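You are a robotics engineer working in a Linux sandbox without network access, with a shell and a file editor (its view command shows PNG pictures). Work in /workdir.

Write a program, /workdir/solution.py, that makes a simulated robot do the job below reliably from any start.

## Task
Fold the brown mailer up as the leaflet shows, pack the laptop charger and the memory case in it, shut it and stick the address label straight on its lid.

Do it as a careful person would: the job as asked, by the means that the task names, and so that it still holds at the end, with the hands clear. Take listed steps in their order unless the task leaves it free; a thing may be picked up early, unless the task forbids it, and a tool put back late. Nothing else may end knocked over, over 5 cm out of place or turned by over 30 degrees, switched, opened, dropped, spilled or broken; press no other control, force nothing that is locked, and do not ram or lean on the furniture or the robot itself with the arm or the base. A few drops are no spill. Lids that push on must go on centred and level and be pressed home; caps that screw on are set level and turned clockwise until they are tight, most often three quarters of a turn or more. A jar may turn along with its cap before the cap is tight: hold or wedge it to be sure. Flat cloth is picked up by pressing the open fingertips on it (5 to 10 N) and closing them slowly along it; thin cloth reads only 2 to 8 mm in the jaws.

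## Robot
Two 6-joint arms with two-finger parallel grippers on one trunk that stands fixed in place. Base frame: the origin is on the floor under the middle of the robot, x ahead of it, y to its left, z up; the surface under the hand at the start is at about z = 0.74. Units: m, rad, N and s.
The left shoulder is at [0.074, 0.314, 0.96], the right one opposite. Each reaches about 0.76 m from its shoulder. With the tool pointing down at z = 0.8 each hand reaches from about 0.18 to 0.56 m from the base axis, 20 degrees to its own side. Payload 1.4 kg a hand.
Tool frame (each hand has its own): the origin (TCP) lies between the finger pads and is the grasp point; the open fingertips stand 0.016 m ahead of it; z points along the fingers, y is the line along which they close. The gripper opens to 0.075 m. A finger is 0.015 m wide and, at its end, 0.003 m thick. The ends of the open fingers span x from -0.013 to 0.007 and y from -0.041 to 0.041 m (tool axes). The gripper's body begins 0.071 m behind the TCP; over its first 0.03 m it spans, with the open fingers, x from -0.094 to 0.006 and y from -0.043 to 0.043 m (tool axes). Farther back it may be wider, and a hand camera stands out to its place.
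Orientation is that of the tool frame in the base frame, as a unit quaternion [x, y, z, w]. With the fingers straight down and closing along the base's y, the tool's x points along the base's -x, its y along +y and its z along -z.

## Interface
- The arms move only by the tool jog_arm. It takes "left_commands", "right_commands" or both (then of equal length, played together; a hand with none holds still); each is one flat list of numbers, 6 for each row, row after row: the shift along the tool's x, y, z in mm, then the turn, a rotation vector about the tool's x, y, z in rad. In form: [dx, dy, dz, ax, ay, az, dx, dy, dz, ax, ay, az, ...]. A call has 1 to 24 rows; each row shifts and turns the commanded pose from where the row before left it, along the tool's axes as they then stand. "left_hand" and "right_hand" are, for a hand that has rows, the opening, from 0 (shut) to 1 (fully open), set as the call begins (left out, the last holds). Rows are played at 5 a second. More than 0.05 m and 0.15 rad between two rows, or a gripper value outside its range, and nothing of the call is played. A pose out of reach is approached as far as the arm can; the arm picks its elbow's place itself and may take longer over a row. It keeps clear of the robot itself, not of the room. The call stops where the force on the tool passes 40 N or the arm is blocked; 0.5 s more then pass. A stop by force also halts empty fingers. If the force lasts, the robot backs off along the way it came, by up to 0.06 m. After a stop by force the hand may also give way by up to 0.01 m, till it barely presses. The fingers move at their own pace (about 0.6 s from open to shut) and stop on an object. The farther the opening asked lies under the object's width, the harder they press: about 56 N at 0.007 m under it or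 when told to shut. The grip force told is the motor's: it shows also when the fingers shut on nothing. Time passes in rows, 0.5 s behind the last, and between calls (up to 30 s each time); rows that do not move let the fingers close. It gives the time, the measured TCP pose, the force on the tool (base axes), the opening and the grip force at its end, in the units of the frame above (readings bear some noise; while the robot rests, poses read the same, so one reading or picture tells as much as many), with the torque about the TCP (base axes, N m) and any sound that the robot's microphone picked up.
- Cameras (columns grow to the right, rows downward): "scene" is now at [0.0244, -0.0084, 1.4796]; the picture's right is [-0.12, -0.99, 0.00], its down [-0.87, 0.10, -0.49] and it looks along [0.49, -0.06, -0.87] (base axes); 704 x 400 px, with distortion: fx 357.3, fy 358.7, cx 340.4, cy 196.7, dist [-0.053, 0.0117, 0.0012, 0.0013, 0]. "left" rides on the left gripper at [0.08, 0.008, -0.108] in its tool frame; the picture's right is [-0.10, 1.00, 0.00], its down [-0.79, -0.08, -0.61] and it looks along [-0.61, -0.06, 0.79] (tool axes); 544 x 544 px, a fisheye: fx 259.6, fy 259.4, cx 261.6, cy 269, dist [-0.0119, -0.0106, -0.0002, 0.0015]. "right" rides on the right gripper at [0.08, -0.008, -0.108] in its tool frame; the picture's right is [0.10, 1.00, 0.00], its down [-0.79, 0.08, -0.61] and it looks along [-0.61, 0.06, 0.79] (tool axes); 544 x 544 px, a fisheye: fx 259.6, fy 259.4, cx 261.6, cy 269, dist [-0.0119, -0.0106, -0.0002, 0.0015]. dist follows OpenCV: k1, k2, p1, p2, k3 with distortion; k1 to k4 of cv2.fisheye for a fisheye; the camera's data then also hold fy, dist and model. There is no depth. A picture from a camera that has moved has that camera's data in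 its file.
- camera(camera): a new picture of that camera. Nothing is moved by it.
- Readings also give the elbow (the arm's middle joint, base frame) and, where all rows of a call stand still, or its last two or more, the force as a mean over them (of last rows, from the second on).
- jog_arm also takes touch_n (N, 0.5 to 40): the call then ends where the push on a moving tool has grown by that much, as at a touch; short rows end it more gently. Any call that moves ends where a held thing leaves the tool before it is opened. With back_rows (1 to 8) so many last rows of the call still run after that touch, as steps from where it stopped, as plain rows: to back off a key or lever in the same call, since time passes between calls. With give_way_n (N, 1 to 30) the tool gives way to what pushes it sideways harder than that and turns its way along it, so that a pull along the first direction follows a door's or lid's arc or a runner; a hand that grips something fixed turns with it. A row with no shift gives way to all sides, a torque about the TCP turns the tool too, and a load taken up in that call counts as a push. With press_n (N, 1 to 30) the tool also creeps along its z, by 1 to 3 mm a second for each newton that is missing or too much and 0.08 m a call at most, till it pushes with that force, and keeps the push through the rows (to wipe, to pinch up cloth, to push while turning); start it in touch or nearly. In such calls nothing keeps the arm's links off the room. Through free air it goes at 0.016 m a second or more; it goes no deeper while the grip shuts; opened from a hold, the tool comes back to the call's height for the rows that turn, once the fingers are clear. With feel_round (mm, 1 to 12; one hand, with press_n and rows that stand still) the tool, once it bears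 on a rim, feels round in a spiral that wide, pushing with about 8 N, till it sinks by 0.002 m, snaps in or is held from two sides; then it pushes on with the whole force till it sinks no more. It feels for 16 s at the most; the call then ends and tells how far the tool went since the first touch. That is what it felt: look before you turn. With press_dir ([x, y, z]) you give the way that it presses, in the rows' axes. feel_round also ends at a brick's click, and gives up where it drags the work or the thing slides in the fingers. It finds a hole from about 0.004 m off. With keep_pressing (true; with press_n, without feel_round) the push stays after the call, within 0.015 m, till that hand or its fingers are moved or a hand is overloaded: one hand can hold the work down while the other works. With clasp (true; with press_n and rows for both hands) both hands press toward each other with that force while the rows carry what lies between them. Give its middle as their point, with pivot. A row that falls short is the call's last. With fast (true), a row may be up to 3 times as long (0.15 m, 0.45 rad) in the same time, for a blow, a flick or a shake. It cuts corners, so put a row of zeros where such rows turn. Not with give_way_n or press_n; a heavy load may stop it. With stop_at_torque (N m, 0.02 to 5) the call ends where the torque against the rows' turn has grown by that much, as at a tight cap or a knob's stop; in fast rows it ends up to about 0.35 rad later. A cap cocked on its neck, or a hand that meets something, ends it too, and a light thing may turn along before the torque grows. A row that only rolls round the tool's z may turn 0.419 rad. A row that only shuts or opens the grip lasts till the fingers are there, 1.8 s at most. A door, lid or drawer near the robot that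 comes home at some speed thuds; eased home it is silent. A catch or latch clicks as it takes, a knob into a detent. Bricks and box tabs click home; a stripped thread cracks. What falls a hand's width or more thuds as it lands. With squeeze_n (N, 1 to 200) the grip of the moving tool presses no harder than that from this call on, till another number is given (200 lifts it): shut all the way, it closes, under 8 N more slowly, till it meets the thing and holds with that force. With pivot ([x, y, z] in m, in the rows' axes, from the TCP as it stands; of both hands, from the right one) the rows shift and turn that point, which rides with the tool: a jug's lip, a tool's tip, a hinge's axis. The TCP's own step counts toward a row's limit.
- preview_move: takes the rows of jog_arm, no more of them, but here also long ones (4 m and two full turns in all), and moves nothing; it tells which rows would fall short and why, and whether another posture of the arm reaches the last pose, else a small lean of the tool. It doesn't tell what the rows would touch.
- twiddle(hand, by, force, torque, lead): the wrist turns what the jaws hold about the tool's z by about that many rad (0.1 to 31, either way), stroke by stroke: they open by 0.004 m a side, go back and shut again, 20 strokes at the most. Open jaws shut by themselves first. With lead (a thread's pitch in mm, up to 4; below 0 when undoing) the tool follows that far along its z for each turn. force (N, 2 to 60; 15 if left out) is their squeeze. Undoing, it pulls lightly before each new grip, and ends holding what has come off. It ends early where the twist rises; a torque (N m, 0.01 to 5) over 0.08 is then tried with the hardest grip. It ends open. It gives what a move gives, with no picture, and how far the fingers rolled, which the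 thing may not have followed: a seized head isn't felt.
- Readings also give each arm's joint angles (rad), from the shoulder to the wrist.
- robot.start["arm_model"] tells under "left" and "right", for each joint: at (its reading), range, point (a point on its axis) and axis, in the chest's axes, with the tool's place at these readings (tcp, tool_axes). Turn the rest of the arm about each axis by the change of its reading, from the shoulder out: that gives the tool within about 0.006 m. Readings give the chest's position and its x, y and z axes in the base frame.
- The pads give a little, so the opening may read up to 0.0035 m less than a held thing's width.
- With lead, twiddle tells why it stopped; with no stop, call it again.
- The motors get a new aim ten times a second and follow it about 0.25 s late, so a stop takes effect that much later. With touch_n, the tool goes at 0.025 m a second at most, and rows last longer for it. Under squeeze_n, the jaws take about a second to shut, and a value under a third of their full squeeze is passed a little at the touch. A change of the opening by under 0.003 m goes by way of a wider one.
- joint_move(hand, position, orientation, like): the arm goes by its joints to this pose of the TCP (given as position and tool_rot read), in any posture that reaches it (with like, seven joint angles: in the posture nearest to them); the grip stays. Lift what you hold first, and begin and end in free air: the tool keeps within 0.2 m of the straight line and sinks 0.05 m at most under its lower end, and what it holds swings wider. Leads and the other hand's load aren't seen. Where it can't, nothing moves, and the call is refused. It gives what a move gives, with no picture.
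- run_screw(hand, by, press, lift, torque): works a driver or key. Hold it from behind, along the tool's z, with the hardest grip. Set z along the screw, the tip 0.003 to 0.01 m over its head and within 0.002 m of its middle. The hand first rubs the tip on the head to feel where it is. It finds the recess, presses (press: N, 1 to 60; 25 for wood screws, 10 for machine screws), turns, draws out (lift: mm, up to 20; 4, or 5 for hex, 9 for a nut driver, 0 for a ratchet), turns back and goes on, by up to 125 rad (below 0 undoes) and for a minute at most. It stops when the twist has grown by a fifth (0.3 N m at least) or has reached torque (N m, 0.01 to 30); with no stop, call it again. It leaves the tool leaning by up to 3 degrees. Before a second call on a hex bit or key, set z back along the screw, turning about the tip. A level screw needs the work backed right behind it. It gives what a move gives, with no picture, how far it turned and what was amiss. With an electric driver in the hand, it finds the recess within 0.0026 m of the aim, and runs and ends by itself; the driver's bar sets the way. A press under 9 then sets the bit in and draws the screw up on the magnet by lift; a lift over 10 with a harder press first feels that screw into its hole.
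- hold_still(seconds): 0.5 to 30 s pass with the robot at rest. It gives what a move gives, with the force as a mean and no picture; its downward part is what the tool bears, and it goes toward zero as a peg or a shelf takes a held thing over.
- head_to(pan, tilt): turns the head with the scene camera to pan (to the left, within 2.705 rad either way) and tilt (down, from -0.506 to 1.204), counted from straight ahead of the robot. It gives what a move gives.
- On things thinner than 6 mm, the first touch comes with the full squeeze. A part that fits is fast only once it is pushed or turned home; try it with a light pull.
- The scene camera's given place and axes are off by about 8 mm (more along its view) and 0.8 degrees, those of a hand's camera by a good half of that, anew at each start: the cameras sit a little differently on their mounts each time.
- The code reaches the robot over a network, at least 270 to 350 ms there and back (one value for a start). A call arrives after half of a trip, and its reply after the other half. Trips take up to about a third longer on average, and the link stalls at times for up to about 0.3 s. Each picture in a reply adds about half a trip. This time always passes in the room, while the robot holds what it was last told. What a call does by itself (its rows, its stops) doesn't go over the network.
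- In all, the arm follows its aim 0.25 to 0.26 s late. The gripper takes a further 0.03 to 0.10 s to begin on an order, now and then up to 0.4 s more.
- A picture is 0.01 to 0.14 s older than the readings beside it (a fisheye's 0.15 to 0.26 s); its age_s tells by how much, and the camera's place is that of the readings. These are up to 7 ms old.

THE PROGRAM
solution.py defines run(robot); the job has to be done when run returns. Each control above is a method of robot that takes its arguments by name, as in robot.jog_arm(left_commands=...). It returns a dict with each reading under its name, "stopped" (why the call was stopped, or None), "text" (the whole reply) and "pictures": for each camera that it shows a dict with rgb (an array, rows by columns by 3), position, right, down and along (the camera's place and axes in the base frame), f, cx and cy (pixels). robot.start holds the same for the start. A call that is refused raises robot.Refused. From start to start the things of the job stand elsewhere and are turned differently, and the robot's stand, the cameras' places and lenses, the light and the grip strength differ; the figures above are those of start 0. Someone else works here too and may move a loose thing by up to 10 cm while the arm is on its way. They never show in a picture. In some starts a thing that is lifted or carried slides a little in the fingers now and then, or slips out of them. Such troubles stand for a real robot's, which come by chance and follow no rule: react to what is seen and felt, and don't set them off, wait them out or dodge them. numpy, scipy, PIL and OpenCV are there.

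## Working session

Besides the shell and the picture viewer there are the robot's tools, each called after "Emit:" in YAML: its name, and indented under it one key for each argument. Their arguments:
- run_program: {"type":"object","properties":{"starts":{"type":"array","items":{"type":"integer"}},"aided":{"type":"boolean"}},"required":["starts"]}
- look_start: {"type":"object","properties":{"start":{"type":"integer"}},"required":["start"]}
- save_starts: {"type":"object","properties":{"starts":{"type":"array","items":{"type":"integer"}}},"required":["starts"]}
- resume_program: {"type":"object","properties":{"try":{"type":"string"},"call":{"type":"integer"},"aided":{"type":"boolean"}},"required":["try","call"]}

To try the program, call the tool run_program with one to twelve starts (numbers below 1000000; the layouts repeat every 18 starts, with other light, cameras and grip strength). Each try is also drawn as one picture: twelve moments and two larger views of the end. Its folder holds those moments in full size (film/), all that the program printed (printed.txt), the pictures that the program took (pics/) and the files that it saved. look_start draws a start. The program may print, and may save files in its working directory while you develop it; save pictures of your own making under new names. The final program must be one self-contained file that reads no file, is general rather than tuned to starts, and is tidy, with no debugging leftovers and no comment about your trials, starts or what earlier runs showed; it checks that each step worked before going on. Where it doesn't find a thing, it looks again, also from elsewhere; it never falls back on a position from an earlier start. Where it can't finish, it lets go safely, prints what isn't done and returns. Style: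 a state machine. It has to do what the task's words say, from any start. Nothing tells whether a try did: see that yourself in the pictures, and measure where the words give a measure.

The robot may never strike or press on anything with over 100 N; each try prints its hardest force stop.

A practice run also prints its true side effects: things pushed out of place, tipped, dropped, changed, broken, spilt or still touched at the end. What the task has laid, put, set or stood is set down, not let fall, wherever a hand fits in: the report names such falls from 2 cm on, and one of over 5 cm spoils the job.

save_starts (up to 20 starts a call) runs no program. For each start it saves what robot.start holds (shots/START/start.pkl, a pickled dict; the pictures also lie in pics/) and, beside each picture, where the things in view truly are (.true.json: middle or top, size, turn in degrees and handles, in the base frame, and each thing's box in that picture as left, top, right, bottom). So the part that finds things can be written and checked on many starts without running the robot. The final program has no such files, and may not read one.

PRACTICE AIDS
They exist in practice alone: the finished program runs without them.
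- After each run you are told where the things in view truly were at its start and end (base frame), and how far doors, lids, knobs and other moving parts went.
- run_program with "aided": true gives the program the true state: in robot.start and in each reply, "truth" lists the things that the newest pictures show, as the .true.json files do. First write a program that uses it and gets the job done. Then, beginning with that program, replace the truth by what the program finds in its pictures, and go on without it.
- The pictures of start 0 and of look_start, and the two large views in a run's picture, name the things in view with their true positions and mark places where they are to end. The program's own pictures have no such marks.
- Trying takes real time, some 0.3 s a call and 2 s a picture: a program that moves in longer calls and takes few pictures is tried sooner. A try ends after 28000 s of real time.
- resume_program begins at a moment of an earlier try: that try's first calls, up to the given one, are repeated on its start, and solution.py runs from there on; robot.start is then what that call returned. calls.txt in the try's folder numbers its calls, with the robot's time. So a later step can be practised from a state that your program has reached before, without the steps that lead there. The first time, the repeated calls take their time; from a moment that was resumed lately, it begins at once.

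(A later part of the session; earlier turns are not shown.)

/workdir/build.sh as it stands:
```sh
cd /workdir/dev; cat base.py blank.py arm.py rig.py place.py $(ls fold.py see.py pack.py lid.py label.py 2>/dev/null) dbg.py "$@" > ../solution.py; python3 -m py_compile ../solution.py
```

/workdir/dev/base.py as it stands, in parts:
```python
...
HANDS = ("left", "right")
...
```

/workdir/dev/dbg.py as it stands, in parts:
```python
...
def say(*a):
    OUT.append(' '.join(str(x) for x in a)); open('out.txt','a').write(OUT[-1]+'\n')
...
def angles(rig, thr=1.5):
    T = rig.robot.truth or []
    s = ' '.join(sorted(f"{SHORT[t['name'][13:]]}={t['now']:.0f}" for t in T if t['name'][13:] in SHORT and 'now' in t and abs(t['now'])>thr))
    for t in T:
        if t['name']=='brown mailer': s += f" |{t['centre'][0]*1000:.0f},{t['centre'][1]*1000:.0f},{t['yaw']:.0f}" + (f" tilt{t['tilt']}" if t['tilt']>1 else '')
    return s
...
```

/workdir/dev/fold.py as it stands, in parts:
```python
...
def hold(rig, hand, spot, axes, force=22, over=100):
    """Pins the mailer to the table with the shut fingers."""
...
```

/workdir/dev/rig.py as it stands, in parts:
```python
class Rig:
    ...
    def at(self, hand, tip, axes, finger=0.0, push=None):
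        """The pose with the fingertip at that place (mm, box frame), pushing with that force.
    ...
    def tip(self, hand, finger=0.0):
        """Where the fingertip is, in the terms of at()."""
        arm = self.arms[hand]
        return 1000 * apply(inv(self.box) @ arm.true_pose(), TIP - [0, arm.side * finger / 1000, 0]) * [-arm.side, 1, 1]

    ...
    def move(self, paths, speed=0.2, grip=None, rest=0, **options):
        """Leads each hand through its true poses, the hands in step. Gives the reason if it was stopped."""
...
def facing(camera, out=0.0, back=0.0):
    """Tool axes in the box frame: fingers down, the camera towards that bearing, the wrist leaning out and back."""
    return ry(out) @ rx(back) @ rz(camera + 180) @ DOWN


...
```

```bash
cd /workdir; cat > dev/exp7.py <<'E'
RESUME = '/workdir/runs/020_start16/cp_strips.pkl'
def go(rig):
    L, R = HANDS; arm = rig.arms[L]
    hold(rig, R, (30, 40), facing(0, 20), 28)
    def pad(x, y, z, push=None, cam=0): return rig.at(L, (x, y, z), facing(cam, 0, -5), -15, push)
    for x, y0, y1 in ((118, 129, 100), (140, 127, 95), (104, 127, 100)):
        rig.move({L: [pad(x, y0, 40), pad(x, y0, 10)]}, grip={L: 0.03})
        rig.move({L: [pad(x, y0, -2), pad(x, y0, 0, (0,0,-5))]}, speed=0.08); o = [rig.tip(L, -15)]
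        for y in np.linspace(y0-8, y1-20, 5):
            rig.move({L: [pad(x, y, 0, (0,0,-5))]}, speed=0.08); o.append(np.r_[rig.tip(L, -15)[1:], (rig.box[:3,:3].T@arm.force)[1]])
        say(x, *o, angles(rig))
        p = rig.tip(L, -15); rig.move({L: [pad(x, p[1]+3, 0), pad(x, p[1]+3, 20)]})
E
./build.sh exp7.py
```

```text
(no output)
```

Emit:
resume_program:
  try: "020_start16"
  call: 62
  aided: true

```text
start 16: the program ran to its end; ended at 152 s after 27 calls; force stops 0; side effects: return box is still touched; picture: runs/024_start16/film.png
truly, at the start (base frame, m): brown mailer middle [0.334, -0.023, 0.741], turned -93.0 degrees; laptop charger middle [0.292, 0.352, 0.751], turned -82.0 degrees; brown mailer inside top [0.338, -0.023, 0.743], turned -93.0 degrees; memory case middle [0.493, 0.331, 0.748], turned -21.0 degrees; address label middle [0.476, -0.287, 0.815], turned -76.0 degrees; new keyboard middle [0.41, -0.565, 0.751], turned 0.0 degrees; retaining cap middle [0.431, -0.696, 0.767], turned -90.0 degrees; brown mailer left inner wall middle [0.345, 0.176, 0.741], turned to 0.0 degrees (shut 90.0, open 0.0); brown mailer left front ear middle [0.249, 0.104, 0.741], turned to -0.0 degrees (shut 90.0, open 0.0); brown mailer left wall top middle [0.343, 0.142, 0.741], turned to 0.0 degrees (shut 90.0, open 0.0); brown mailer left outer wall middle [0.341, 0.107, 0.741], turned to 0.0 degrees (shut 90.0, open 0.0); label feeder middle [0.501, -0.281, 0.777], turned -76.0 degrees; steel bracket middle [0.475, -0.707, 0.765], turned -90.0 degrees; retaining cap middle [0.519, -0.696, 0.767], turned -90.0 degrees; brown mailer right inner wall middle [0.323, -0.222, 0.741], turned to 0.0 degrees (shut 90.0, open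 0.0); brown mailer left back ear middle [0.432, 0.094, 0.741], turned to 0.0 degrees (shut 90.0, open 0.0)
truly, at the end (base frame, m): brown mailer middle [0.344, 0.015, 0.741], turned -92.0 degrees; laptop charger middle [0.292, 0.352, 0.751], turned -82.0 degrees; brown mailer inside top [0.348, 0.015, 0.743], turned -92.0 degrees; memory case middle [0.493, 0.331, 0.748], turned -21.0 degrees; address label middle [0.476, -0.287, 0.815], turned -76.0 degrees; brown mailer left back ear middle [0.439, 0.135, 0.742], turned to 0.0 degrees (shut 90.0, open 0.0); brown mailer back wall middle [0.437, 0.012, 0.741], turned to 0.0 degrees (shut 90.0, open 0.0); brown mailer left lid wing middle [0.533, 0.12, 0.742], turned to 0.1 degrees (shut 90.0, open 0.0); brown mailer right back ear middle [0.431, -0.11, 0.742], turned to 0.1 degrees (shut 90.0, open 0.0); brown mailer right outer wall middle [0.339, -0.114, 0.742], turned to 0.1 degrees (shut 90.0, open 0.0); brown mailer left outer wall middle [0.348, 0.145, 0.742], turned to 0.1 degrees (shut 90.0, open 0.0); brown mailer left wall top middle [0.349, 0.18, 0.742], turned to 0.3 degrees (shut 90.0, open 0.0); brown mailer left inner wall middle [0.35, 0.213, 0.751], turned to 16.3 degrees (shut 90.0, open 0.0); brown mailer front wall middle [0.251, 0.019, 0.742], turned to 0.1 degrees (shut 90.0, open 0.0); brown mailer right wall top middle [0.338, -0.149, 0.742], turned to 0.3 degrees (shut 90.0, open 0.0); brown mailer lid middle [0.528, 0.009, 0.742], turned to -0.0 degrees (shut 90.0, open 0.0)
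truly, parts that move: brown mailer left inner wall turns from 90 (shut) to 0 (open) degrees: 0 at the start, 0 to 16.4 on the way, 16.3 at the end; brown mailer left front ear turns from 90 (shut) to 0 (open) degrees: -0 at the start, -0 to -0 on the way, 0 at the end; brown mailer left wall top turns from 90 (shut) to 0 (open) degrees: 0 at the start, 0 to 0.3 on the way, 0.3 at the end; brown mailer left outer wall turns from 90 (shut) to 0 (open) degrees: 0 at the start, 0 to 0.1 on the way, 0.1 at the end; brown mailer right inner wall turns from 90 (shut) to 0 (open) degrees: 0 at the start, 0 to 16 on the way, 16 at the end; brown mailer left back ear turns from 90 (shut) to 0 (open) degrees: 0 at the start, 0 to 0.1 on the way, 0 at the end; brown mailer right wall top turns from 90 (shut) to 0 (open) degrees: 0.3 at the start, 0.3 to 0.3 on the way, 0.3 at the end; brown mailer right outer wall turns from 90 (shut) to 0 (open) degrees: -0 at the start, -0 to 0.1 on the way, 0.1 at the end
```

```bash
cd /workdir; cat $(ls -d runs/* | tail -1)/out.txt | sed 's/ li=16//; s/ ri=16//'; python3 - <<'E'
import json
for t in json.load(open('/workdir/shots/16/pics/000_scene.true.json'))['things']+json.load(open('/workdir/shots/0/pics/000_scene.true.json'))['things']:
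    if 'ear' in t['name'] or 'wing' in t['name']: print({k:v for k,v in t.items() if k not in ('box',)})
E
```

```text
#65 hold r(32,36,-3)F(2,-2,28)w0 |344,15,-92
118 [115.  127.5  -0.2] [126.9   0.4   7.2] [125.5   1.6   7.6] [120.9   2.5   6.8] [117.5   3.1   7.8] [117.    3.9   9. ] |344,15,-92
140 [136.7 125.6  -0.9] [125.    0.4   5. ] [123.9   1.3   8.2] [116.8   2.1   5.4] [106.8   2.8   5.3] [96.4  2.5  4.6] |343,15,-92
104 [131.3 110.3  34.8] [110.4  35.1  -1.7] [110.5  35.1  -2.4] [110.6  35.1  -6.1] [110.9  35.3  -2.3] [110.9  35.3  -1.7] |344,15,-92
{'name': 'brown mailer left front ear', 'centre': [0.249, 0.104, 0.741], 'handles': [[0.254, 0.126, 0.741]], 'moves': 'turns', 'axis': [1.0, -0.05, 0.0], 'pivot': [0.245, 0.077, 0.741], 'now': -0.0, 'shut_open': [90.0, 0.0]}
{'name': 'brown mailer left back ear', 'centre': [0.432, 0.094, 0.741], 'handles': [[0.429, 0.117, 0.741]], 'moves': 'turns', 'axis': [1.0, -0.05, 0.0], 'pivot': [0.433, 0.067, 0.741], 'now': 0.0, 'shut_open': [90.0, 0.0]}
{'name': 'brown mailer right front ear', 'centre': [0.241, -0.015, 0.741], 'handles': [[0.24, -0.037, 0.741]], 'moves': 'turns', 'axis': [-0.98, 0.21, 0.0], 'pivot': [0.245, 0.013, 0.741], 'now': -0.0, 'shut_open': [90.0, 0.0]}
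{'name': 'brown mailer right back ear', 'centre': [0.42, -0.054, 0.741], 'handles': [[0.412, -0.075, 0.741]], 'moves': 'turns', 'axis': [-0.98, 0.21, 0.0], 'pivot': [0.428, -0.028, 0.741], 'now': 0.0, 'shut_open': [90.0, 0.0]}
```

```bash
cd /workdir; ls; ls dev sim runs | head -80; cat build.sh; cat dev/base.py dev/arm.py
```

```text
__pycache__
build.sh
dev
pics
runs
shots
sim
solution.py
start0
tmp
dev:
arm.py
base.py
blank.py
dbg.py
exp1.py
exp2.py
exp3.py
exp4.py
exp5.py
exp6.py
exp7.py
fold.py
place.py
rig.py

runs:
002_start1
003_start16
004_start16
004_start6
005_start16
006_start16
007_start16
008_start16
009_start16
010_start16
011_start16
012_start16
013_start16
014_start16
015_start16
016_start16
017_start16
018_start16
018_start4
019_start16
020_start16
021_start16
022_start16
023_start16
024_start16

sim:
harness.py
reach.py
replica.py
t1.py
t2.py
t3.py
t4.py
cd /workdir/dev; cat base.py blank.py arm.py rig.py place.py $(ls fold.py see.py pack.py lid.py label.py 2>/dev/null) dbg.py "$@" > ../solution.py; python3 -m py_compile ../solution.py
import numpy as np
import cv2
from scipy.optimize import least_squares
from scipy.spatial.transform import Rotation as Rot

HANDS = ("left", "right")
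TABLE = 0.74


def unit(v):
    v = np.asarray(v, float)
    return v / np.linalg.norm(v)


def rotvec(v):
    return cv2.Rodrigues(np.asarray(v, float))[0]


def logrot(R):
    return Rot.from_matrix(R).as_rotvec()


def rx(deg):
    return rotvec([np.radians(deg), 0, 0])


def ry(deg):
    return rotvec([0, np.radians(deg), 0])


def rz(deg):
    return rotvec([0, 0, np.radians(deg)])


def frame(p=(0, 0, 0), R=None):
    T = np.eye(4)
    T[:3, 3] = p
    if R is not None:
        T[:3, :3] = R
    return T


def inv(T):
    return frame(-T[:3, :3].T @ T[:3, 3], T[:3, :3].T)


def apply(T, P):
    return np.asarray(P, float) @ T[:3, :3].T + T[:3, 3]


def twist(x):
    return frame(x[:3], rotvec(x[3:6]))


def hinge(point, axis, angle):
    R = rotvec(np.asarray(axis, float) * angle)
    return frame(point - R @ point, R)


def blend(A, B, s):
    turn = logrot(A[:3, :3].T @ B[:3, :3])
    return frame(A[:3, 3] + s * (B[:3, 3] - A[:3, 3]), A[:3, :3] @ rotvec(turn * s))


DOWN = np.diag([-1.0, 1.0, -1.0])


def tool_pose(reply, hand):
    return frame(reply[hand + "_position"], Rot.from_quat(reply[hand + "_tool_rot"]).as_matrix())


class Picture:
    """A picture with its lens model and the camera's pose as the robot gives it."""

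    def __init__(self, data):
        self.rgb = np.asarray(data["rgb"])
        self.fisheye = data.get("model") == "fisheye"
        self.f = np.array([data["f"], data.get("fy", data["f"])], float)
        self.c = np.array([data["cx"], data["cy"]], float)
        self.dist = np.asarray(data.get("dist", np.zeros(5)), float)
        axes = np.array([data["right"], data["down"], data["along"]], float).T
        self.pose = frame(data["position"], Rot.from_matrix(axes).as_matrix())

    def pixels(self, P):
        """Pixels of points given in the camera's frame."""
        x, y, z = P[..., 0], P[..., 1], P[..., 2]
        k = self.dist
        if self.fisheye:
            r = np.hypot(x, y) + 1e-12
            t = np.arctan2(r, z)
            t2 = np.minimum(t * t, 2.0)
            s = t * (1 + t2 * (k[0] + t2 * (k[1] + t2 * (k[2] + t2 * k[3])))) / r
            return np.stack([x * s, y * s], -1) * self.f + self.c
        z = np.maximum(z, 1e-3)
        x, y = x / z, y / z
        r2 = np.minimum(x * x + y * y, 3.0)
        s = 1 + r2 * (k[0] + r2 * (k[1] + r2 * k[4]))
        u = x * s + 2 * k[2] * x * y + k[3] * (r2 + 2 * x * x)
        v = y * s + k[2] * (r2 + 2 * y * y) + 2 * k[3] * x * y
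        return np.stack([u, v], -1) * self.f + self.c

    def project(self, P, pose=None):
        return self.pixels(apply(inv(self.pose if pose is None else pose), P))

    def rays(self, uv):
        """Unit rays, in the camera's frame, through the pixels."""
        uv = np.asarray(uv, float).reshape(-1, 1, 2)
        K = np.array([[self.f[0], 0, self.c[0]], [0, self.f[1], self.c[1]], [0, 0, 1]])
        if self.fisheye:
            xy = cv2.fisheye.undistortPoints(uv, K, self.dist[:4])
        else:
            xy = cv2.undistortPoints(uv, K, self.dist)
        d = np.c_[xy.reshape(-1, 2), np.ones(len(uv))]
        return d / np.linalg.norm(d, axis=1, keepdims=True)

    def on_level(self, uv, z, pose=None):
        pose = self.pose if pose is None else pose
        d = self.rays(uv) @ pose[:3, :3].T
        return pose[:3, 3] + d * ((z - pose[2, 3]) / d[:, 2])[:, None]

    def inside(self, uv, margin=4):
        h, w = self.rgb.shape[:2]
        ok = (uv[..., 0] > margin) & (uv[..., 0] < w - margin) & (uv[..., 1] > margin) & (uv[..., 1] < h - margin)
        if self.fisheye:
            ok &= np.linalg.norm(uv - self.c, axis=-1) < 272 - margin
        return ok

    def top_view(self, plane, xs, ys, pose=None):
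        """The picture redrawn on a plane: rows follow ys, columns xs. Also gives where it is valid."""
        X, Y = np.meshgrid(xs, ys)
        uv = self.project(apply(plane, np.stack([X, Y, 0 * X], -1)), pose).astype(np.float32)
        return cv2.remap(self.rgb, uv[..., 0], uv[..., 1], cv2.INTER_LINEAR), self.inside(uv)


class Chain:
    """Kinematics of one arm, from the robot's own arm model."""

    def __init__(self, start, hand):
        model = start["arm_model"][hand]
        chest = frame(start["chest position"], np.array(start["chest axes"], float).T)
        self.used = [i for i, a in enumerate(model["axis"]) if np.any(a)]
        self.at = np.array(model["at"])[self.used]
        self.range = np.array(model["range"])[self.used]
        self.points = apply(chest, np.array(model["point"])[self.used])
        self.axes = np.array([chest[:3, :3] @ unit(model["axis"][i]) for i in self.used])
        self.tool = chest @ frame(model["tcp"], Rot.from_matrix(np.array(model["tool_axes"]).T).as_matrix())

    def forward(self, q):
        """The tool's pose, and each joint's point and axis."""
        T = np.eye(4)
        points, axes = [], []
        for p, a, d in zip(self.points, self.axes, q - self.at):
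            points.append(apply(T, p))
            axes.append(T[:3, :3] @ a)
            T = T @ hinge(p, a, d)
        return T @ self.tool, np.array(points), np.array(axes)

    def inverse(self, goal, q):
        """Joint angles near q for the pose, and how far (m) the pose is missed."""
        q = np.array(q, float)
        for _ in range(60):
            T, points, axes = self.forward(q)
            e = np.r_[goal[:3, 3] - T[:3, 3], 0.2 * logrot(goal[:3, :3] @ T[:3, :3].T)]
            if e @ e < 1e-10:
                break
            J = np.c_[np.cross(axes, T[:3, 3] - points), 0.2 * axes].T
            dq = np.linalg.solve(J.T @ J + 1e-5 * np.eye(6), J.T @ e)
            q = np.clip(q + dq / max(1, np.abs(dq).max() / 0.3), self.range[:, 0], self.range[:, 1])
        return q, float(np.linalg.norm(e))


# ---------------------------------------------------------------- the arms
TIP = np.array([0.001, 0, 0.016])
STIFFNESS = np.array([80, 80, 80, 30, 11.5, 10.0])
FRICTION = np.array([0.2, 0.36, 0.25, 0.08, 0.04, 0.035])


class Arm:
    """One arm: the pose last commanded, and a model of how the true pose differs from the one read."""

    def __init__(self, start, hand):
        self.hand = hand
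        self.side = 1 if hand == "left" else -1
        self.chain = Chain(start, hand)
        self.errors = np.zeros(22)      # joint offsets (6), compliances (4), the camera's seat (6), the arm's foot (6)
        self.seat = None
        self.read(start)
        self.rest()

    def rest(self):
        """The command lies where the arm is."""
        self.command, self.aimed, self.lead = self.reading, self.q, np.zeros(6)

    def leading(self, angles):
        """Commands that run ahead of these angles by as much as friction holds the joints back."""
        commands = []
        for q in angles:
            self.lead = np.clip(self.lead + 6 * (q - self.aimed), -FRICTION / STIFFNESS, FRICTION / STIFFNESS)
            self.aimed = q
            commands.append(q + self.lead)
        return commands

    def read(self, reply):
        self.reading = tool_pose(reply, self.hand)
        angles = np.array(reply[self.hand + "_joint angles"])[self.chain.used]
        self.q = self.chain.inverse(self.reading, angles)[0]
        self.force = np.array(reply[self.hand + "_ft_force"])
        self.torque = np.array(reply[self.hand + "_wrist_torque"])
        self.width = reply[self.hand + "_gripper_width"]
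        self.squeeze = reply[self.hand + "_gripper_force"]

    def loads(self, q):
        """Torque of the arm's own weight about each joint."""
        T, points, axes = self.chain.forward(q)
        masses = [(1, 1.5, (points[1] + points[2]) / 2), (2, 1.0, (points[2] + points[3]) / 2),
                  (3, 0.5, points[4]), (5, 1.0, apply(T, [-0.044, 0, -0.11]))]
        torque = np.zeros(6)
        for last, mass, at in masses:
            arm = at - points[:last + 1]
            torque[:last + 1] += 9.81 * mass * (axes[:last + 1, 1] * arm[:, 0] - axes[:last + 1, 0] * arm[:, 1])
        return torque

    def bend(self, q, errors=None):
        errors = self.errors if errors is None else errors
        return errors[:6] + np.r_[0, errors[6:10], 0] * self.loads(q)

    def foot(self, errors=None):
        errors = self.errors if errors is None else errors
        return frame(self.chain.points[0]) @ twist(errors[16:]) @ frame(-self.chain.points[0])

    def true_pose(self, q=None, errors=None):
        q = self.q if q is None else q
        return self.foot(errors) @ self.chain.forward(q + self.bend(q, errors))[0]

    def camera_pose(self, q=None, errors=None):
        errors = self.errors if errors is None else errors
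        return self.true_pose(q, errors) @ self.seat @ twist(errors[10:16])

    def solve(self, goal, q):
        """Motor angles that truly put the tool at the goal, and how far it is missed."""
        true, miss = self.chain.inverse(inv(self.foot()) @ goal, q + self.bend(q))
        q = true - self.bend(q)
        q = true - self.bend(q)
        low, high = self.chain.range.T
        return q, miss + 0.2 * max(0, (low + 0.02 - q).max(), (q - high + 0.02).max())

    def pushing(self, pose, force):
        """The pose to aim at so that the soft arm rests at the given one while its tip pushes with that force."""
        q = self.solve(pose, self.aimed)[0]
        T, points, axes = self.chain.forward(q)
        return self.true_pose(q + np.cross(axes, apply(T, TIP) - points) @ force / STIFFNESS)

    @property
    def goal(self):
        """The true pose that the present command stands for."""
        return self.true_pose(self.aimed)


ERROR_MEAN = np.r_[[0] * 6, 0.0008, 0, 0.007, 0.003, [0] * 12]
ERROR_SPREAD = np.r_[[0.012] * 3, [0.05] * 3, 0.001, 0.001, 0.003, 0.003, [0.003] * 3, [0.006] * 3,
                     [0.008] * 3, [0.015] * 3]


def calibrate(arms, box, views):
    """Fits both arms' errors and the blank's pose to hand pictures: (arm, angles, camera in box, information)."""
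    weights = [np.linalg.cholesky(np.linalg.inv(4 * np.linalg.inv(H) + np.diag([4e-4] * 3 + [2e-3] * 3) ** 2)).T
               for *_, H in views]
    mean = np.r_[0, 0, 0, ERROR_MEAN, ERROR_MEAN]
    spread = np.r_[0.015, 0.015, 0.03, ERROR_SPREAD, ERROR_SPREAD]

    def unpack(x):
        return box @ twist([x[0], x[1], 0, 0, 0, x[2]]), dict(zip(HANDS, (x[3:25], x[25:])))

    def residual(x):
        moved, errors = unpack(x)
        gaps = [inv(moved @ seen) @ arm.camera_pose(q, errors[arm.hand]) for arm, q, seen, _ in views]
        return np.concatenate([w @ np.r_[g[:3, 3], logrot(g[:3, :3])] for w, g in zip(weights, gaps)]
                              + [(x - mean) / spread])

    x = least_squares(residual, mean, x_scale=spread, max_nfev=8).x
    x = least_squares(residual, x, x_scale=spread, loss="soft_l1", f_scale=2.0, max_nfev=6).x
    fitted, errors = unpack(x)
    for h in HANDS:
        arms[h].errors = errors[h]
    return fitted, np.abs(residual(x)[:6 * len(views)]).reshape(-1, 6).max(1)
```

```bash
cd /workdir; cat dev/rig.py dev/place.py dev/fold.py dev/dbg.py
```

```text
class Rig:
    """The robot, moved by true poses of its tools."""

    def __init__(self, robot):
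        self.robot = robot
        self.arms = {h: Arm(robot.start, h) for h in HANDS}
        for h, arm in self.arms.items():
            arm.seat = inv(arm.reading) @ Picture(robot.start["pictures"][h]).pose
        self.reply = robot.start

    def note(self, reply):
        self.reply = reply
        for arm in self.arms.values():
            arm.read(reply)
        return reply

    def wait(self, seconds=0.5):
        return self.note(self.robot.hold_still(seconds=seconds))

    def at(self, hand, tip, axes, finger=0.0, push=None):
        """The pose with the fingertip at that place (mm, box frame), pushing with that force.

        Everything is given as for the right hand, and mirrored for the left. finger: the tip's offset along the tool's y.
        """
        flip = np.array([-self.arms[hand].side, 1, 1])
        place = (np.asarray(tip, float) - axes @ (1000 * TIP + [0, finger, 0])) / 1000
        pose = self.box @ frame(flip * place, flip[:, None] * axes * flip[[1, 0, 2]])
        return pose if push is None else self.arms[hand].pushing(pose, self.box[:3, :3] @ (flip * push))

    def tip(self, hand, finger=0.0):
        """Where the fingertip is, in the terms of at()."""
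        arm = self.arms[hand]
        return 1000 * apply(inv(self.box) @ arm.true_pose(), TIP - [0, arm.side * finger / 1000, 0]) * [-arm.side, 1, 1]

    def picture(self, camera):
        return Picture(self.robot.camera(camera=camera)["pictures"][camera])

    def move(self, paths, speed=0.2, grip=None, rest=0, **options):
        """Leads each hand through its true poses, the hands in step. Gives the reason if it was stopped."""
        paths = {h: [self.arms[h].goal] + list(p) for h, p in paths.items()}
        legs = max(len(p) for p in paths.values()) - 1
        paths = {h: p + p[-1:] * (legs + 1 - len(p)) for h, p in paths.items()}
        angles = {h: [self.arms[h].aimed] for h in paths}
        step, turn = min(speed / 5, 0.036), min(0.05 + speed * 0.4, 0.11)
        for k in range(legs):
            gaps = [inv(p[k]) @ p[k + 1] for p in paths.values()]
            n = max(max(np.linalg.norm(g[:3, 3]) / step, np.linalg.norm(logrot(g[:3, :3])) / turn) for g in gaps)
            n = max(1, int(np.ceil(n - 1e-3)))
            for h, p in paths.items():
                for i in range(1, n + 1):
                    q, miss = self.arms[h].solve(blend(p[k], p[k + 1], i / n), angles[h][-1])
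                    if miss > 0.003:
                        raise Trouble(f"the {h} hand cannot reach {np.round(p[k + 1][:3, 3], 3)}")
                    angles[h].append(q)
        for q in angles.values():
            q += q[-1:] * rest
        total = len(next(iter(angles.values()))) - 1
        size = int(np.ceil(total / np.ceil(total / 24)))
        for first in range(0, total, size):
            stopped = self.play({h: q[first + 1:first + size + 1] for h, q in angles.items()}, grip or {}, options)
            if stopped:
                return stopped
        return None

    def play(self, angles, grip, options):
        """One call of jog_arm, which also keeps track of where the commands now lie."""
        call, poses = dict(options), {}
        for h, qs in angles.items():
            arm = self.arms[h]
            poses[h] = [arm.command] + [arm.chain.forward(q)[0] for q in arm.leading(qs)]
            steps = [inv(a) @ b for a, b in zip(poses[h], poses[h][1:])]
            call[h + "_commands"] = [float(v) for d in steps for v in np.r_[d[:3, 3] * 1000, logrot(d[:3, :3])]]
            if h in grip:
                call[h + "_hand"] = float(np.clip(grip[h] / 0.075, 0, 1))
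        reply = self.note(self.robot.jog_arm(**call))
        stopped = reply["stopped"]
        for h, qs in angles.items():
            arm = self.arms[h]
            short = f"{h} hand out of reach" in reply["text"]
            if stopped or short or "press_n" in options:
                arm.rest()
                stopped = stopped or ("out of reach" if short else None)
            else:
                arm.command = poses[h][-1]
        return stopped


def facing(camera, out=0.0, back=0.0):
    """Tool axes in the box frame: fingers down, the camera towards that bearing, the wrist leaning out and back."""
    return ry(out) @ rx(back) @ rz(camera + 180) @ DOWN


class Trouble(Exception):
    """A step did not work."""


# ---------------------------------------------------------------- getting ready
def level(pose):
    """The pose laid flat on the table."""
    return frame([pose[0, 3], pose[1, 3], TABLE], rz(np.degrees(np.arctan2(pose[1, 0], pose[0, 0]))))


def park(rig):
    rig.move({h: [frame([0.28, arm.side * 0.42, 1.0], DOWN)] for h, arm in rig.arms.items()})


def see_blank(rig):
    picture = rig.picture("scene")
    box = find_blank(picture)[0]
    camera, _, share = fit_blank(picture, inv(box) @ picture.pose)
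    return box, share


def drag(rig, goal):
    """Slides the flat blank to the goal with a fingertip on each side wall."""
    start, axes, spot = rig.box, facing(0, 5, 0), np.array([132, 35, 0])

    def poses(box, z, push=None):
        rig.box = box
        return {h: rig.at(h, spot + [0, 0, z], axes, push=push) for h in HANDS}

    def pulling(s, pull):
        here, ahead = poses(blend(start, goal, s), 3), poses(blend(start, goal, s + 0.01), 3)
        return {h: rig.arms[h].pushing(here[h], pull * unit(ahead[h][:3, 3] - here[h][:3, 3]) + [0, 0, -10]) for h in HANDS}

    def go(steps, **options):
        rig.move({h: [step[h] for step in steps] for h in HANDS}, **options)

    go([poses(start, 120), poses(start, 25)], grip=dict.fromkeys(HANDS, 0))
    go([poses(start, -5), poses(start, 3, (0, 0, -10))], speed=0.1)
    show(rig, 'down', *HANDS)
    go([pulling(s, 4.5) for s in np.linspace(0, 1, 5)], speed=0.08, rest=1)
    show(rig, 'dragged', *HANDS)
    here = {h: arm.true_pose() for h, arm in rig.arms.items()}
    go([here, {h: frame([0, 0, 0.03]) @ here[h] for h in HANDS}, poses(goal, 120)], speed=0.15)
    show(rig, 'off', *HANDS)


def calibrate_hands(rig):
    views = []
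    centre = rig.box[:3, 3]
    for h, arm in rig.arms.items():
        s = arm.side
        for p, yaw, pitch, roll in [((0.02, 0.08, 0.87), 0, 0, 0), ((-0.02, 0.02, 0.81), 45, 0, 0),
                                    ((0.02, 0.0, 0.81), 0, -20, 0), ((0.04, 0.04, 0.82), -90, -20, 0),
                                    ((0.06, 0.03, 0.82), -120, 0, 0), ((-0.02, 0.12, 0.81), -30, 20, 0),
                                    ((-0.02, 0.12, 0.81), -30, 0, -25)]:
            pose = frame([centre[0] + p[0], centre[1] + s * p[1], p[2]], rz(s * yaw) @ ry(pitch) @ rx(-s * roll) @ DOWN)
            try:
                rig.move({h: [pose]}, rest=1)
            except Trouble as e:
                say(e)
                continue
            picture = shot(rig, h, 'cal')
            camera, information, share = fit_blank(picture, inv(rig.box) @ picture.pose)
            if share > 0.45:
                views.append((arm, arm.q, camera, information))
        rig.move({h: [frame([0.33, s * 0.28, 0.92], DOWN)]}, grip={h: 0})
    rig.box, misfit = calibrate(rig.arms, rig.box, views)
    say('cal', rig.box[:3, 3] * 1000, misfit)


# ---------------------------------------------------------------- folding
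# Places are in mm in the box frame, written for the right hand (Rig.at mirrors them for the left).
OTHER = {"left": "right", "right": "left"}
TOP = 1000 * CARD


def cs(deg):
    return np.cos(np.radians(deg)), np.sin(np.radians(deg))


def stand_by(rig, hand):
    return rig.at(hand, (230, -40, 170), facing(-30, 10))


def bear_down(rig, hand, force):
    """Presses down with that force from where the hand touches."""
    arm = rig.arms[hand]
    rig.move({hand: [arm.pushing(arm.true_pose(), np.array([0, 0, -force]))]}, speed=0.15)


def hold(rig, hand, spot, axes, force=22, over=100):
    """Pins the mailer to the table with the shut fingers."""
    x, y = spot
    rig.move({hand: [rig.at(hand, (x, y, over), axes)]}, grip={hand: 0})
    rig.move({hand: [rig.at(hand, (x, y, 20), axes), rig.at(hand, (x, y, -2), axes)]}, speed=0.15)
    bear_down(rig, hand, force)
    show(rig, 'hold', hand)


def let_go(rig, hand, lift=100):
    """Takes the load off without shifting what the hand rests on, and lifts the hand."""
    here = rig.arms[hand].true_pose()
    rig.move({hand: [here, frame([0, 0, lift / 1000]) @ here]}, speed=0.15)


def nick(rig, hand, edge, camera, outward, length, angle):
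    """Starts a crease: one pad takes the panel's edge, the other fingertip pins the blank, and the hand rolls.

    outward: the bearing from the crease to the edge. Tells whether the panel came up.
    """
    arm, way, down = rig.arms[hand], np.append(cs(outward), 0), np.array([0, 0, -25])
    finger = -np.sign(facing(camera)[:, 1] @ way)

    def axes(roll):
        return rz(outward) @ ry(-roll) @ facing(camera - outward)

    def by_pad(gap, z, roll, push=None):
        return rig.at(hand, np.append(edge, z) + gap * way, axes(roll), -finger * 37.3, push)

    def by_pin(span, roll):
        return rig.at(hand, np.append(edge, TOP) - span * way, axes(roll), finger * span / 2, down)

    rig.move({hand: [by_pad(7, 90, 0), by_pad(7, 15, -5)]}, grip={hand: 0.075})
    rig.move({hand: [by_pad(7, 3, -5), by_pad(7, -2, -5), by_pad(7, 0, -5, down / 4), by_pad(-1, 0, -5, down / 4 - 4 * way)]}, speed=0.06)
    show(rig, f'slid {rig.tip(hand, -finger * 37.3)}')
    to_edge, tilt = rig.box[:3, :3] @ (way * [-arm.side, 1, 1]), -2.2
    for _ in range(4):
        rig.move({hand: [by_pin(74.6, tilt)]}, speed=0.1)
        bearing = (1000 * arm.torque @ np.cross(to_edge, [0, 0, 1]) - 16 * arm.force @ to_edge) / max(arm.force[2], 10)
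        show(rig, f'down {tilt:.1f} {bearing:.0f} {rig.tip(hand, -finger * 37.3)}')
        if -28 < bearing < 5:
            break
        tilt += np.clip((bearing + 10) / 55, -0.8, 0.8)
    rig.move({hand: [by_pin(length + 2, tilt)]}, grip={hand: length / 1000}, rest=2)
    show(rig, f"pinch {arm.squeeze} {rig.tip(hand, -finger * 500 * arm.width)}", hand)
    rig.move({hand: [by_pin(length + 2, r) for r in (4, 12)]}, speed=0.06)
    show(rig, f"r12 {arm.squeeze}", hand)
    taken = arm.squeeze > 2
    if taken:
        rig.move({hand: [by_pin(length, r) for r in np.linspace(20, angle, 4)]}, grip={hand: (length - 3.2) / 1000}, speed=0.06, rest=6)
        show(rig, f"roll {arm.squeeze}", hand, pic=True)
        rig.move({hand: [by_pin(length, r) for r in np.linspace(angle, 15, 4)]}, speed=0.12)
    here = arm.true_pose()
    rig.move({hand: [here, frame([0, 0, 0.004]) @ here]}, speed=0.15)
    rig.move({hand: [frame([0, 0, z]) @ here for z in (0.006, 0.008, 0.03, 0.1)]}, grip={hand: 0.075})
    show(rig, 'nicked', hand)
    return taken


def on_wall(side, x, angle, r, off):
    """The place r along the front (-1) or back (1) wall when it is raised by the angle, and off its outer face."""
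    c, s = cs(angle)
    return np.array([x, side * (61.5 + r * c + off * s), 1.4 + r * s - off * c])


def wall_push(side, angle):
    c, s = cs(angle)
    return np.clip((angle - 10) / 25, 0, 5) * np.array([0, -side * s, c])


def raise_back(rig, hand):
    holder = OTHER[hand]

    def pose(tip, lean, yaw, roll, push=None):
        return rig.at(hand, tip, rz(yaw) @ facing(-90, lean) @ rz(roll), push=push)

    def behind(x, angle, r, *turns):
        return pose(on_wall(1, x, angle, r, 6), *turns, push=wall_push(1, angle) * min(1, 55 / r))

    rig.move({hand: [rig.at(hand, (190, 100, 110), facing(-60, 30)), pose((185, 180, 50), 58, -15, 0)]}, grip={hand: 0})
    hold(rig, holder, (45, -30), facing(0, 0, 28), 25)
    rig.move({hand: [pose((170, 185, 7), 58, -15, 0), pose((124, 185, 7), 58, -15, 0)]}, speed=0.1)
    show(rig, 'under', hand, pic=True)
    rig.move({hand: [behind(118, 28, 125, 64, -12, 22), behind(110, 50, 120, 70, -2, 35), behind(102, 70, 112, 70, 8, 25)]}, speed=0.1)
    show(rig, 'lift', hand, pic=True)
    rig.move({hand: [behind(88, 78, 90, 68, 12, 20), behind(72, 85, 58, 65, 12, 12)]}, speed=0.1)
    show(rig, 'slide', hand, pic=True)
    rig.move({hand: [behind(70, 100, 52, 60, 8, 0), behind(70, 118, 52, 55, 0, -8), behind(70, 144, 52, 52, -5, -15)]}, speed=0.1)
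    show(rig, 'over', hand, holder, pic=True)
    rig.wait(8)
    rig.move({hand: [pose(on_wall(1, 72, a, 54, 8), *turns) for a, *turns in ((115, 55, 0, -8), (90, 62, 10, 10), (62, 66, 10, 22))]
              + [pose((185, 115, 70), 62, 5, 10), rig.at(hand, (230, 40, 130), facing(-60, 25)), stand_by(rig, hand)]}, speed=0.15)
    let_go(rig, holder, 120)
    rig.move({holder: [stand_by(rig, holder)]})
    show(rig, 'back done', hand, pic=True)


def raise_front(rig, hand):
    holder = OTHER[hand]
    axes = facing(0, 30, 3)

    def pad(angle, push=None):
        tip = on_wall(-1, 76, angle, 63, 1.4) - [0, 0, 10] if angle <= 90 else on_wall(-1, 76, angle, 53, 1.4)
        return rig.at(hand, tip, axes, 37.5, push)

    rig.move({hand: [rig.at(hand, (76, -110, 90), axes, 37.5), rig.at(hand, (76, -133, 60), axes, 37.5)]}, grip={hand: 0.075})
    hold(rig, holder, (45, 18), facing(0, 20), 25, 110)
    rig.move({hand: [rig.at(hand, (76, -133, 5), axes, 37.5)]}, speed=0.1)
    show(rig, 'before', hand, pic=True)
    rig.move({hand: [pad(a, (0, 4, 1)) for a in (15, 30, 45, 60, 75, 90)]}, speed=0.08)
    show(rig, 'upright', hand, pic=True)
    rig.move({hand: [pad(a, wall_push(-1, a)) for a in (105, 120, 132, 144)]}, speed=0.08)
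    show(rig, 'over', hand, holder, pic=True)
    rig.wait(8)
    rig.move({hand: [pad(a) for a in (120, 100, 80, 60)] + [rig.at(hand, (85, -100, 100), axes, 37.5), stand_by(rig, hand)]}, speed=0.15)
    let_go(rig, holder, 130)
    show(rig, 'front done', hand, pic=True)


def hold_middle(rig, hand):
    hold(rig, hand, (15, 0), facing(-90, 18, 18), 22, 120)


def turn_ears(rig, hand):
    def behind(side, angle, axes, force=0.0, off=5, r=45):
        (c, s), (cw, sw) = cs(angle), cs(84)
        inward = np.array([0, -side * sw, cw])
        along, across = c * np.array([1, 0, 0]) + s * inward, c * inward - s * np.array([1, 0, 0])
        return rig.at(hand, on_wall(side, 95, 84, 20, 0) + r * along - off * across, axes, push=force * across)

    back = [(0, -90, 38, 0), (30, -90, 45, 10), (60, -90, 50, 22), (90, -95, 45, 30), (120, -105, 32, 33), (138, -115, 24, 33), (155, -115, 22, 33)]
    rig.move({hand: [rig.at(hand, (190, 70, 120), facing(-80, 30)), rig.at(hand, (162, 92, 70), facing(-90, 38)),
                     behind(1, 0, facing(-90, 38), off=22)]}, grip={hand: 0})
    show(rig, 'behind', hand, pic=True)
    rig.move({hand: [behind(1, a, facing(*turns), a / 70) for a, *turns in back]}, speed=0.1, rest=5)
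    show(rig, 'back ear', hand, pic=True)
    rig.move({hand: [behind(1, a, facing(-110, 28, 30)) for a in (135, 115, 90, 65)] + [rig.at(hand, (140, 0, 85), facing(-120, 20, 15))]}, speed=0.15)
    front = [(0, -150, 10, 8), (30, -145, 12, 10), (60, -130, 15, 10), (90, -115, 18, 6), (120, -100, 16, 2), (138, -90, 12, 0), (150, -90, 12, 0)]
    rig.move({hand: [rig.at(hand, (150, -90, 85), facing(-150, 10, 5)), behind(-1, 0, facing(-150, 10, 5), off=24)]})
    show(rig, 'ahead', hand, pic=True)
    rig.move({hand: [behind(-1, a, facing(*turns), a / 70) for a, *turns in front]}, speed=0.1, rest=5)
    show(rig, 'front ear', hand, pic=True)
    rig.move({hand: [behind(-1, a, facing(-90, 15, 8), r=42) for a in (135, 115, 90, 65)] + [rig.at(hand, (150, -20, 100), facing(-90, 12, 8))]}, speed=0.15)
    show(rig, 'ears done', hand)


def roll_side(rig, hand):
    def inner(x, z, lean, width=0, push=(0, 0), back=20):
        return rig.at(hand, (x, 0, z), facing(-90, lean, back), width / 2, (push[0], 0, push[1]))

    rig.move({hand: [inner(225, 100, 15), inner(245, 35, 30), inner(240, 5, 35)]}, grip={hand: 0})
    rig.move({hand: [inner(222, 5, 35, push=(-1, 0))]}, speed=0.08)
    show(rig, 'under', hand, pic=True)
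    rig.move({hand: [inner(98 + r * c, r * s, 35, push=(-1.5 * s, 1.5 * c)) for (c, s), r in
                     zip(map(cs, (15, 30, 45, 60, 75, 90)), (119, 115, 112, 108, 105, 100))]}, speed=0.1)
    show(rig, 'up', hand, pic=True)
    rig.move({hand: [inner(104, 92, 36, 74, (-1, 0))]}, speed=0.1)
    steps = [((100, 92), (160, 49), (-2, 0)), ((74, 84), (130, 44), (-2.5, -1)), ((58, 70), (107, 41), (-3, -2)), ((56, 56), (104, 38), (-2, -3)),
             ((59, 44), (103, 35), (-1, -3)), ((67, 33), (102, 30), (0, -2)), ((78, 26), (101.5, 26), (0, -1))]
    for within, without, push in steps:
        dx, dz = np.subtract(without, within)
        width = np.hypot(dx, dz)
        rig.move({hand: [inner(*within, np.degrees(np.arctan2(-dz, dx)), width, push, 18)]}, grip={hand: width / 1000}, speed=0.05)
        show(rig, 'roll', hand, pic=True)
    rig.move({hand: [inner(90, 24, 0, 10, back=15)]}, grip={hand: 0.0}, speed=0.06, rest=3, squeeze_n=25)
    show(rig, 'shut', hand, pic=True)
    rig.move({hand: [inner(80, 24, 0, 30, back=15)]}, grip={hand: 0.03}, rest=1, squeeze_n=200)
    rig.move({hand: [inner(79, 100, 0, 30, back=20)]})
    show(rig, 'side done', hand)


import pickle, time, os, sys, traceback
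np.set_printoptions(precision=1, suppress=True, linewidth=200)
LOG = []; DEFL = []
class Counted:
    def __init__(s, robot, n=0): s._r = robot; s.n = n; s.start = robot.start; s.Refused = robot.Refused; s.truth = robot.start.get('truth')
    def __getattr__(s, k):
        f = getattr(s._r, k)
        def g(**a):
            s.n += 1
            r = f(**a)
            s.truth = r.get('truth', s.truth)
            return r
        return g
OUT = []
def say(*a):
    OUT.append(' '.join(str(x) for x in a)); open('out.txt','a').write(OUT[-1]+'\n')
def extras(r):
    return [l[:200] for l in r['text'].split('\n') if not l.startswith(('left_','right_','chest','head','t:')) and 'joints allow' not in l]
SHORT = {'front wall':'F','back wall':'B','lid':'L','tuck flap':'T'}
for _a in ('left','right'):
    for _n,_k in (('front ear','fe'),('back ear','be'),('outer wall','o'),('wall top','t'),('inner wall','i'),('lid wing','w')): SHORT[_a+' '+_n] = _a[0]+_k
def angles(rig, thr=1.5):
    T = rig.robot.truth or []
    s = ' '.join(sorted(f"{SHORT[t['name'][13:]]}={t['now']:.0f}" for t in T if t['name'][13:] in SHORT and 'now' in t and abs(t['now'])>thr))
    for t in T:
        if t['name']=='brown mailer': s += f" |{t['centre'][0]*1000:.0f},{t['centre'][1]*1000:.0f},{t['yaw']:.0f}" + (f" tilt{t['tilt']}" if t['tilt']>1 else '')
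    return s
def show(rig, tag='', *hands, pic=False):
    o = f"#{rig.robot.n} {tag}"
    for h in hands:
        a = rig.arms[h]; F = (rig.box[:3,:3].T@a.force)*[-a.side,1,1]
        o += f" {h[0]}({','.join(f'{x:.0f}' for x in rig.tip(h))})F({','.join(f'{x:.0f}' for x in F)})w{a.width*1000:.0f}"
    say(o, angles(rig), *extras(rig.reply))
_play = Rig.play
def _logged(self, angles, grip, options):
    q0 = {h: self.arms[h].q for h in angles}
    r = _play(self, angles, grip, options)
    for h in angles: a = self.arms[h]; DEFL.append(dict(h=h, n=getattr(self.robot,'n',0), q0=q0[h], path=np.array(angles[h]), lead=a.lead, q=a.q, F=a.force, M=self.reply[h+'_wrist_torque']))
    return r
Rig.play = _logged
def shot(rig, c, tag=''):
    p = rig.robot.camera(camera=c)
    LOG.append(dict(cam=c, tag=tag, n=rig.robot.n, pic=p['pictures'][c], truth=p.get('truth'), q={h:a.q for h,a in rig.arms.items()}, w={h:a.width for h,a in rig.arms.items()}, box=getattr(rig,'box',None)))
    return Picture(p['pictures'][c])
def state(rig):
    d = {k:v for k,v in rig.__dict__.items() if k not in ('robot','arms')}
    d['reply'] = {k:v for k,v in rig.reply.items() if k!='pictures'}
    return dict(rig=d, arms={h:{k:v for k,v in a.__dict__.items() if k!='chain'} for h,a in rig.arms.items()}, chains={h:a.chain.__dict__ for h,a in rig.arms.items()}, n=rig.robot.n)
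def mark(rig, name):
    pickle.dump(state(rig), open(f'cp_{name}.pkl','wb')); say('MARK', name, rig.robot.n, 't', rig.reply['t'])
def restore(robot, path, cls=None):
    d = pickle.load(open(path,'rb')); d = d.get('state', d)
    rig = (cls or Rig).__new__(cls or Rig); rig.__dict__.update(d['rig']); rig.robot = Counted(robot, d['n']); rig.arms = {}
    for h in HANDS:
        a = Arm.__new__(Arm); a.__dict__.update(d['arms'][h]); a.chain = Chain.__new__(Chain); a.chain.__dict__.update(d['chains'][h]); rig.arms[h] = a
    return rig
def run(robot):
    rig = restore(robot, RESUME) if RESUME else Rig(Counted(robot))
    try: go(rig)
    except Exception: say(traceback.format_exc()[-900:])
    finally: pickle.dump(dict(log=LOG, defl=DEFL, state=state(rig)), open('log.pkl','wb'))
def true_box(rig):
    t = {x['name']: x for x in rig.robot.truth}['brown mailer']
    return frame([t['centre'][0], t['centre'][1], TABLE], rz(t['yaw']))
def cheat(rig, tag=''):
    shot(rig, 'scene', tag)
    if not hasattr(rig, 'off'): rig.off = rig.box @ inv(true_box(rig))
    rig.box = rig.off @ true_box(rig)
```

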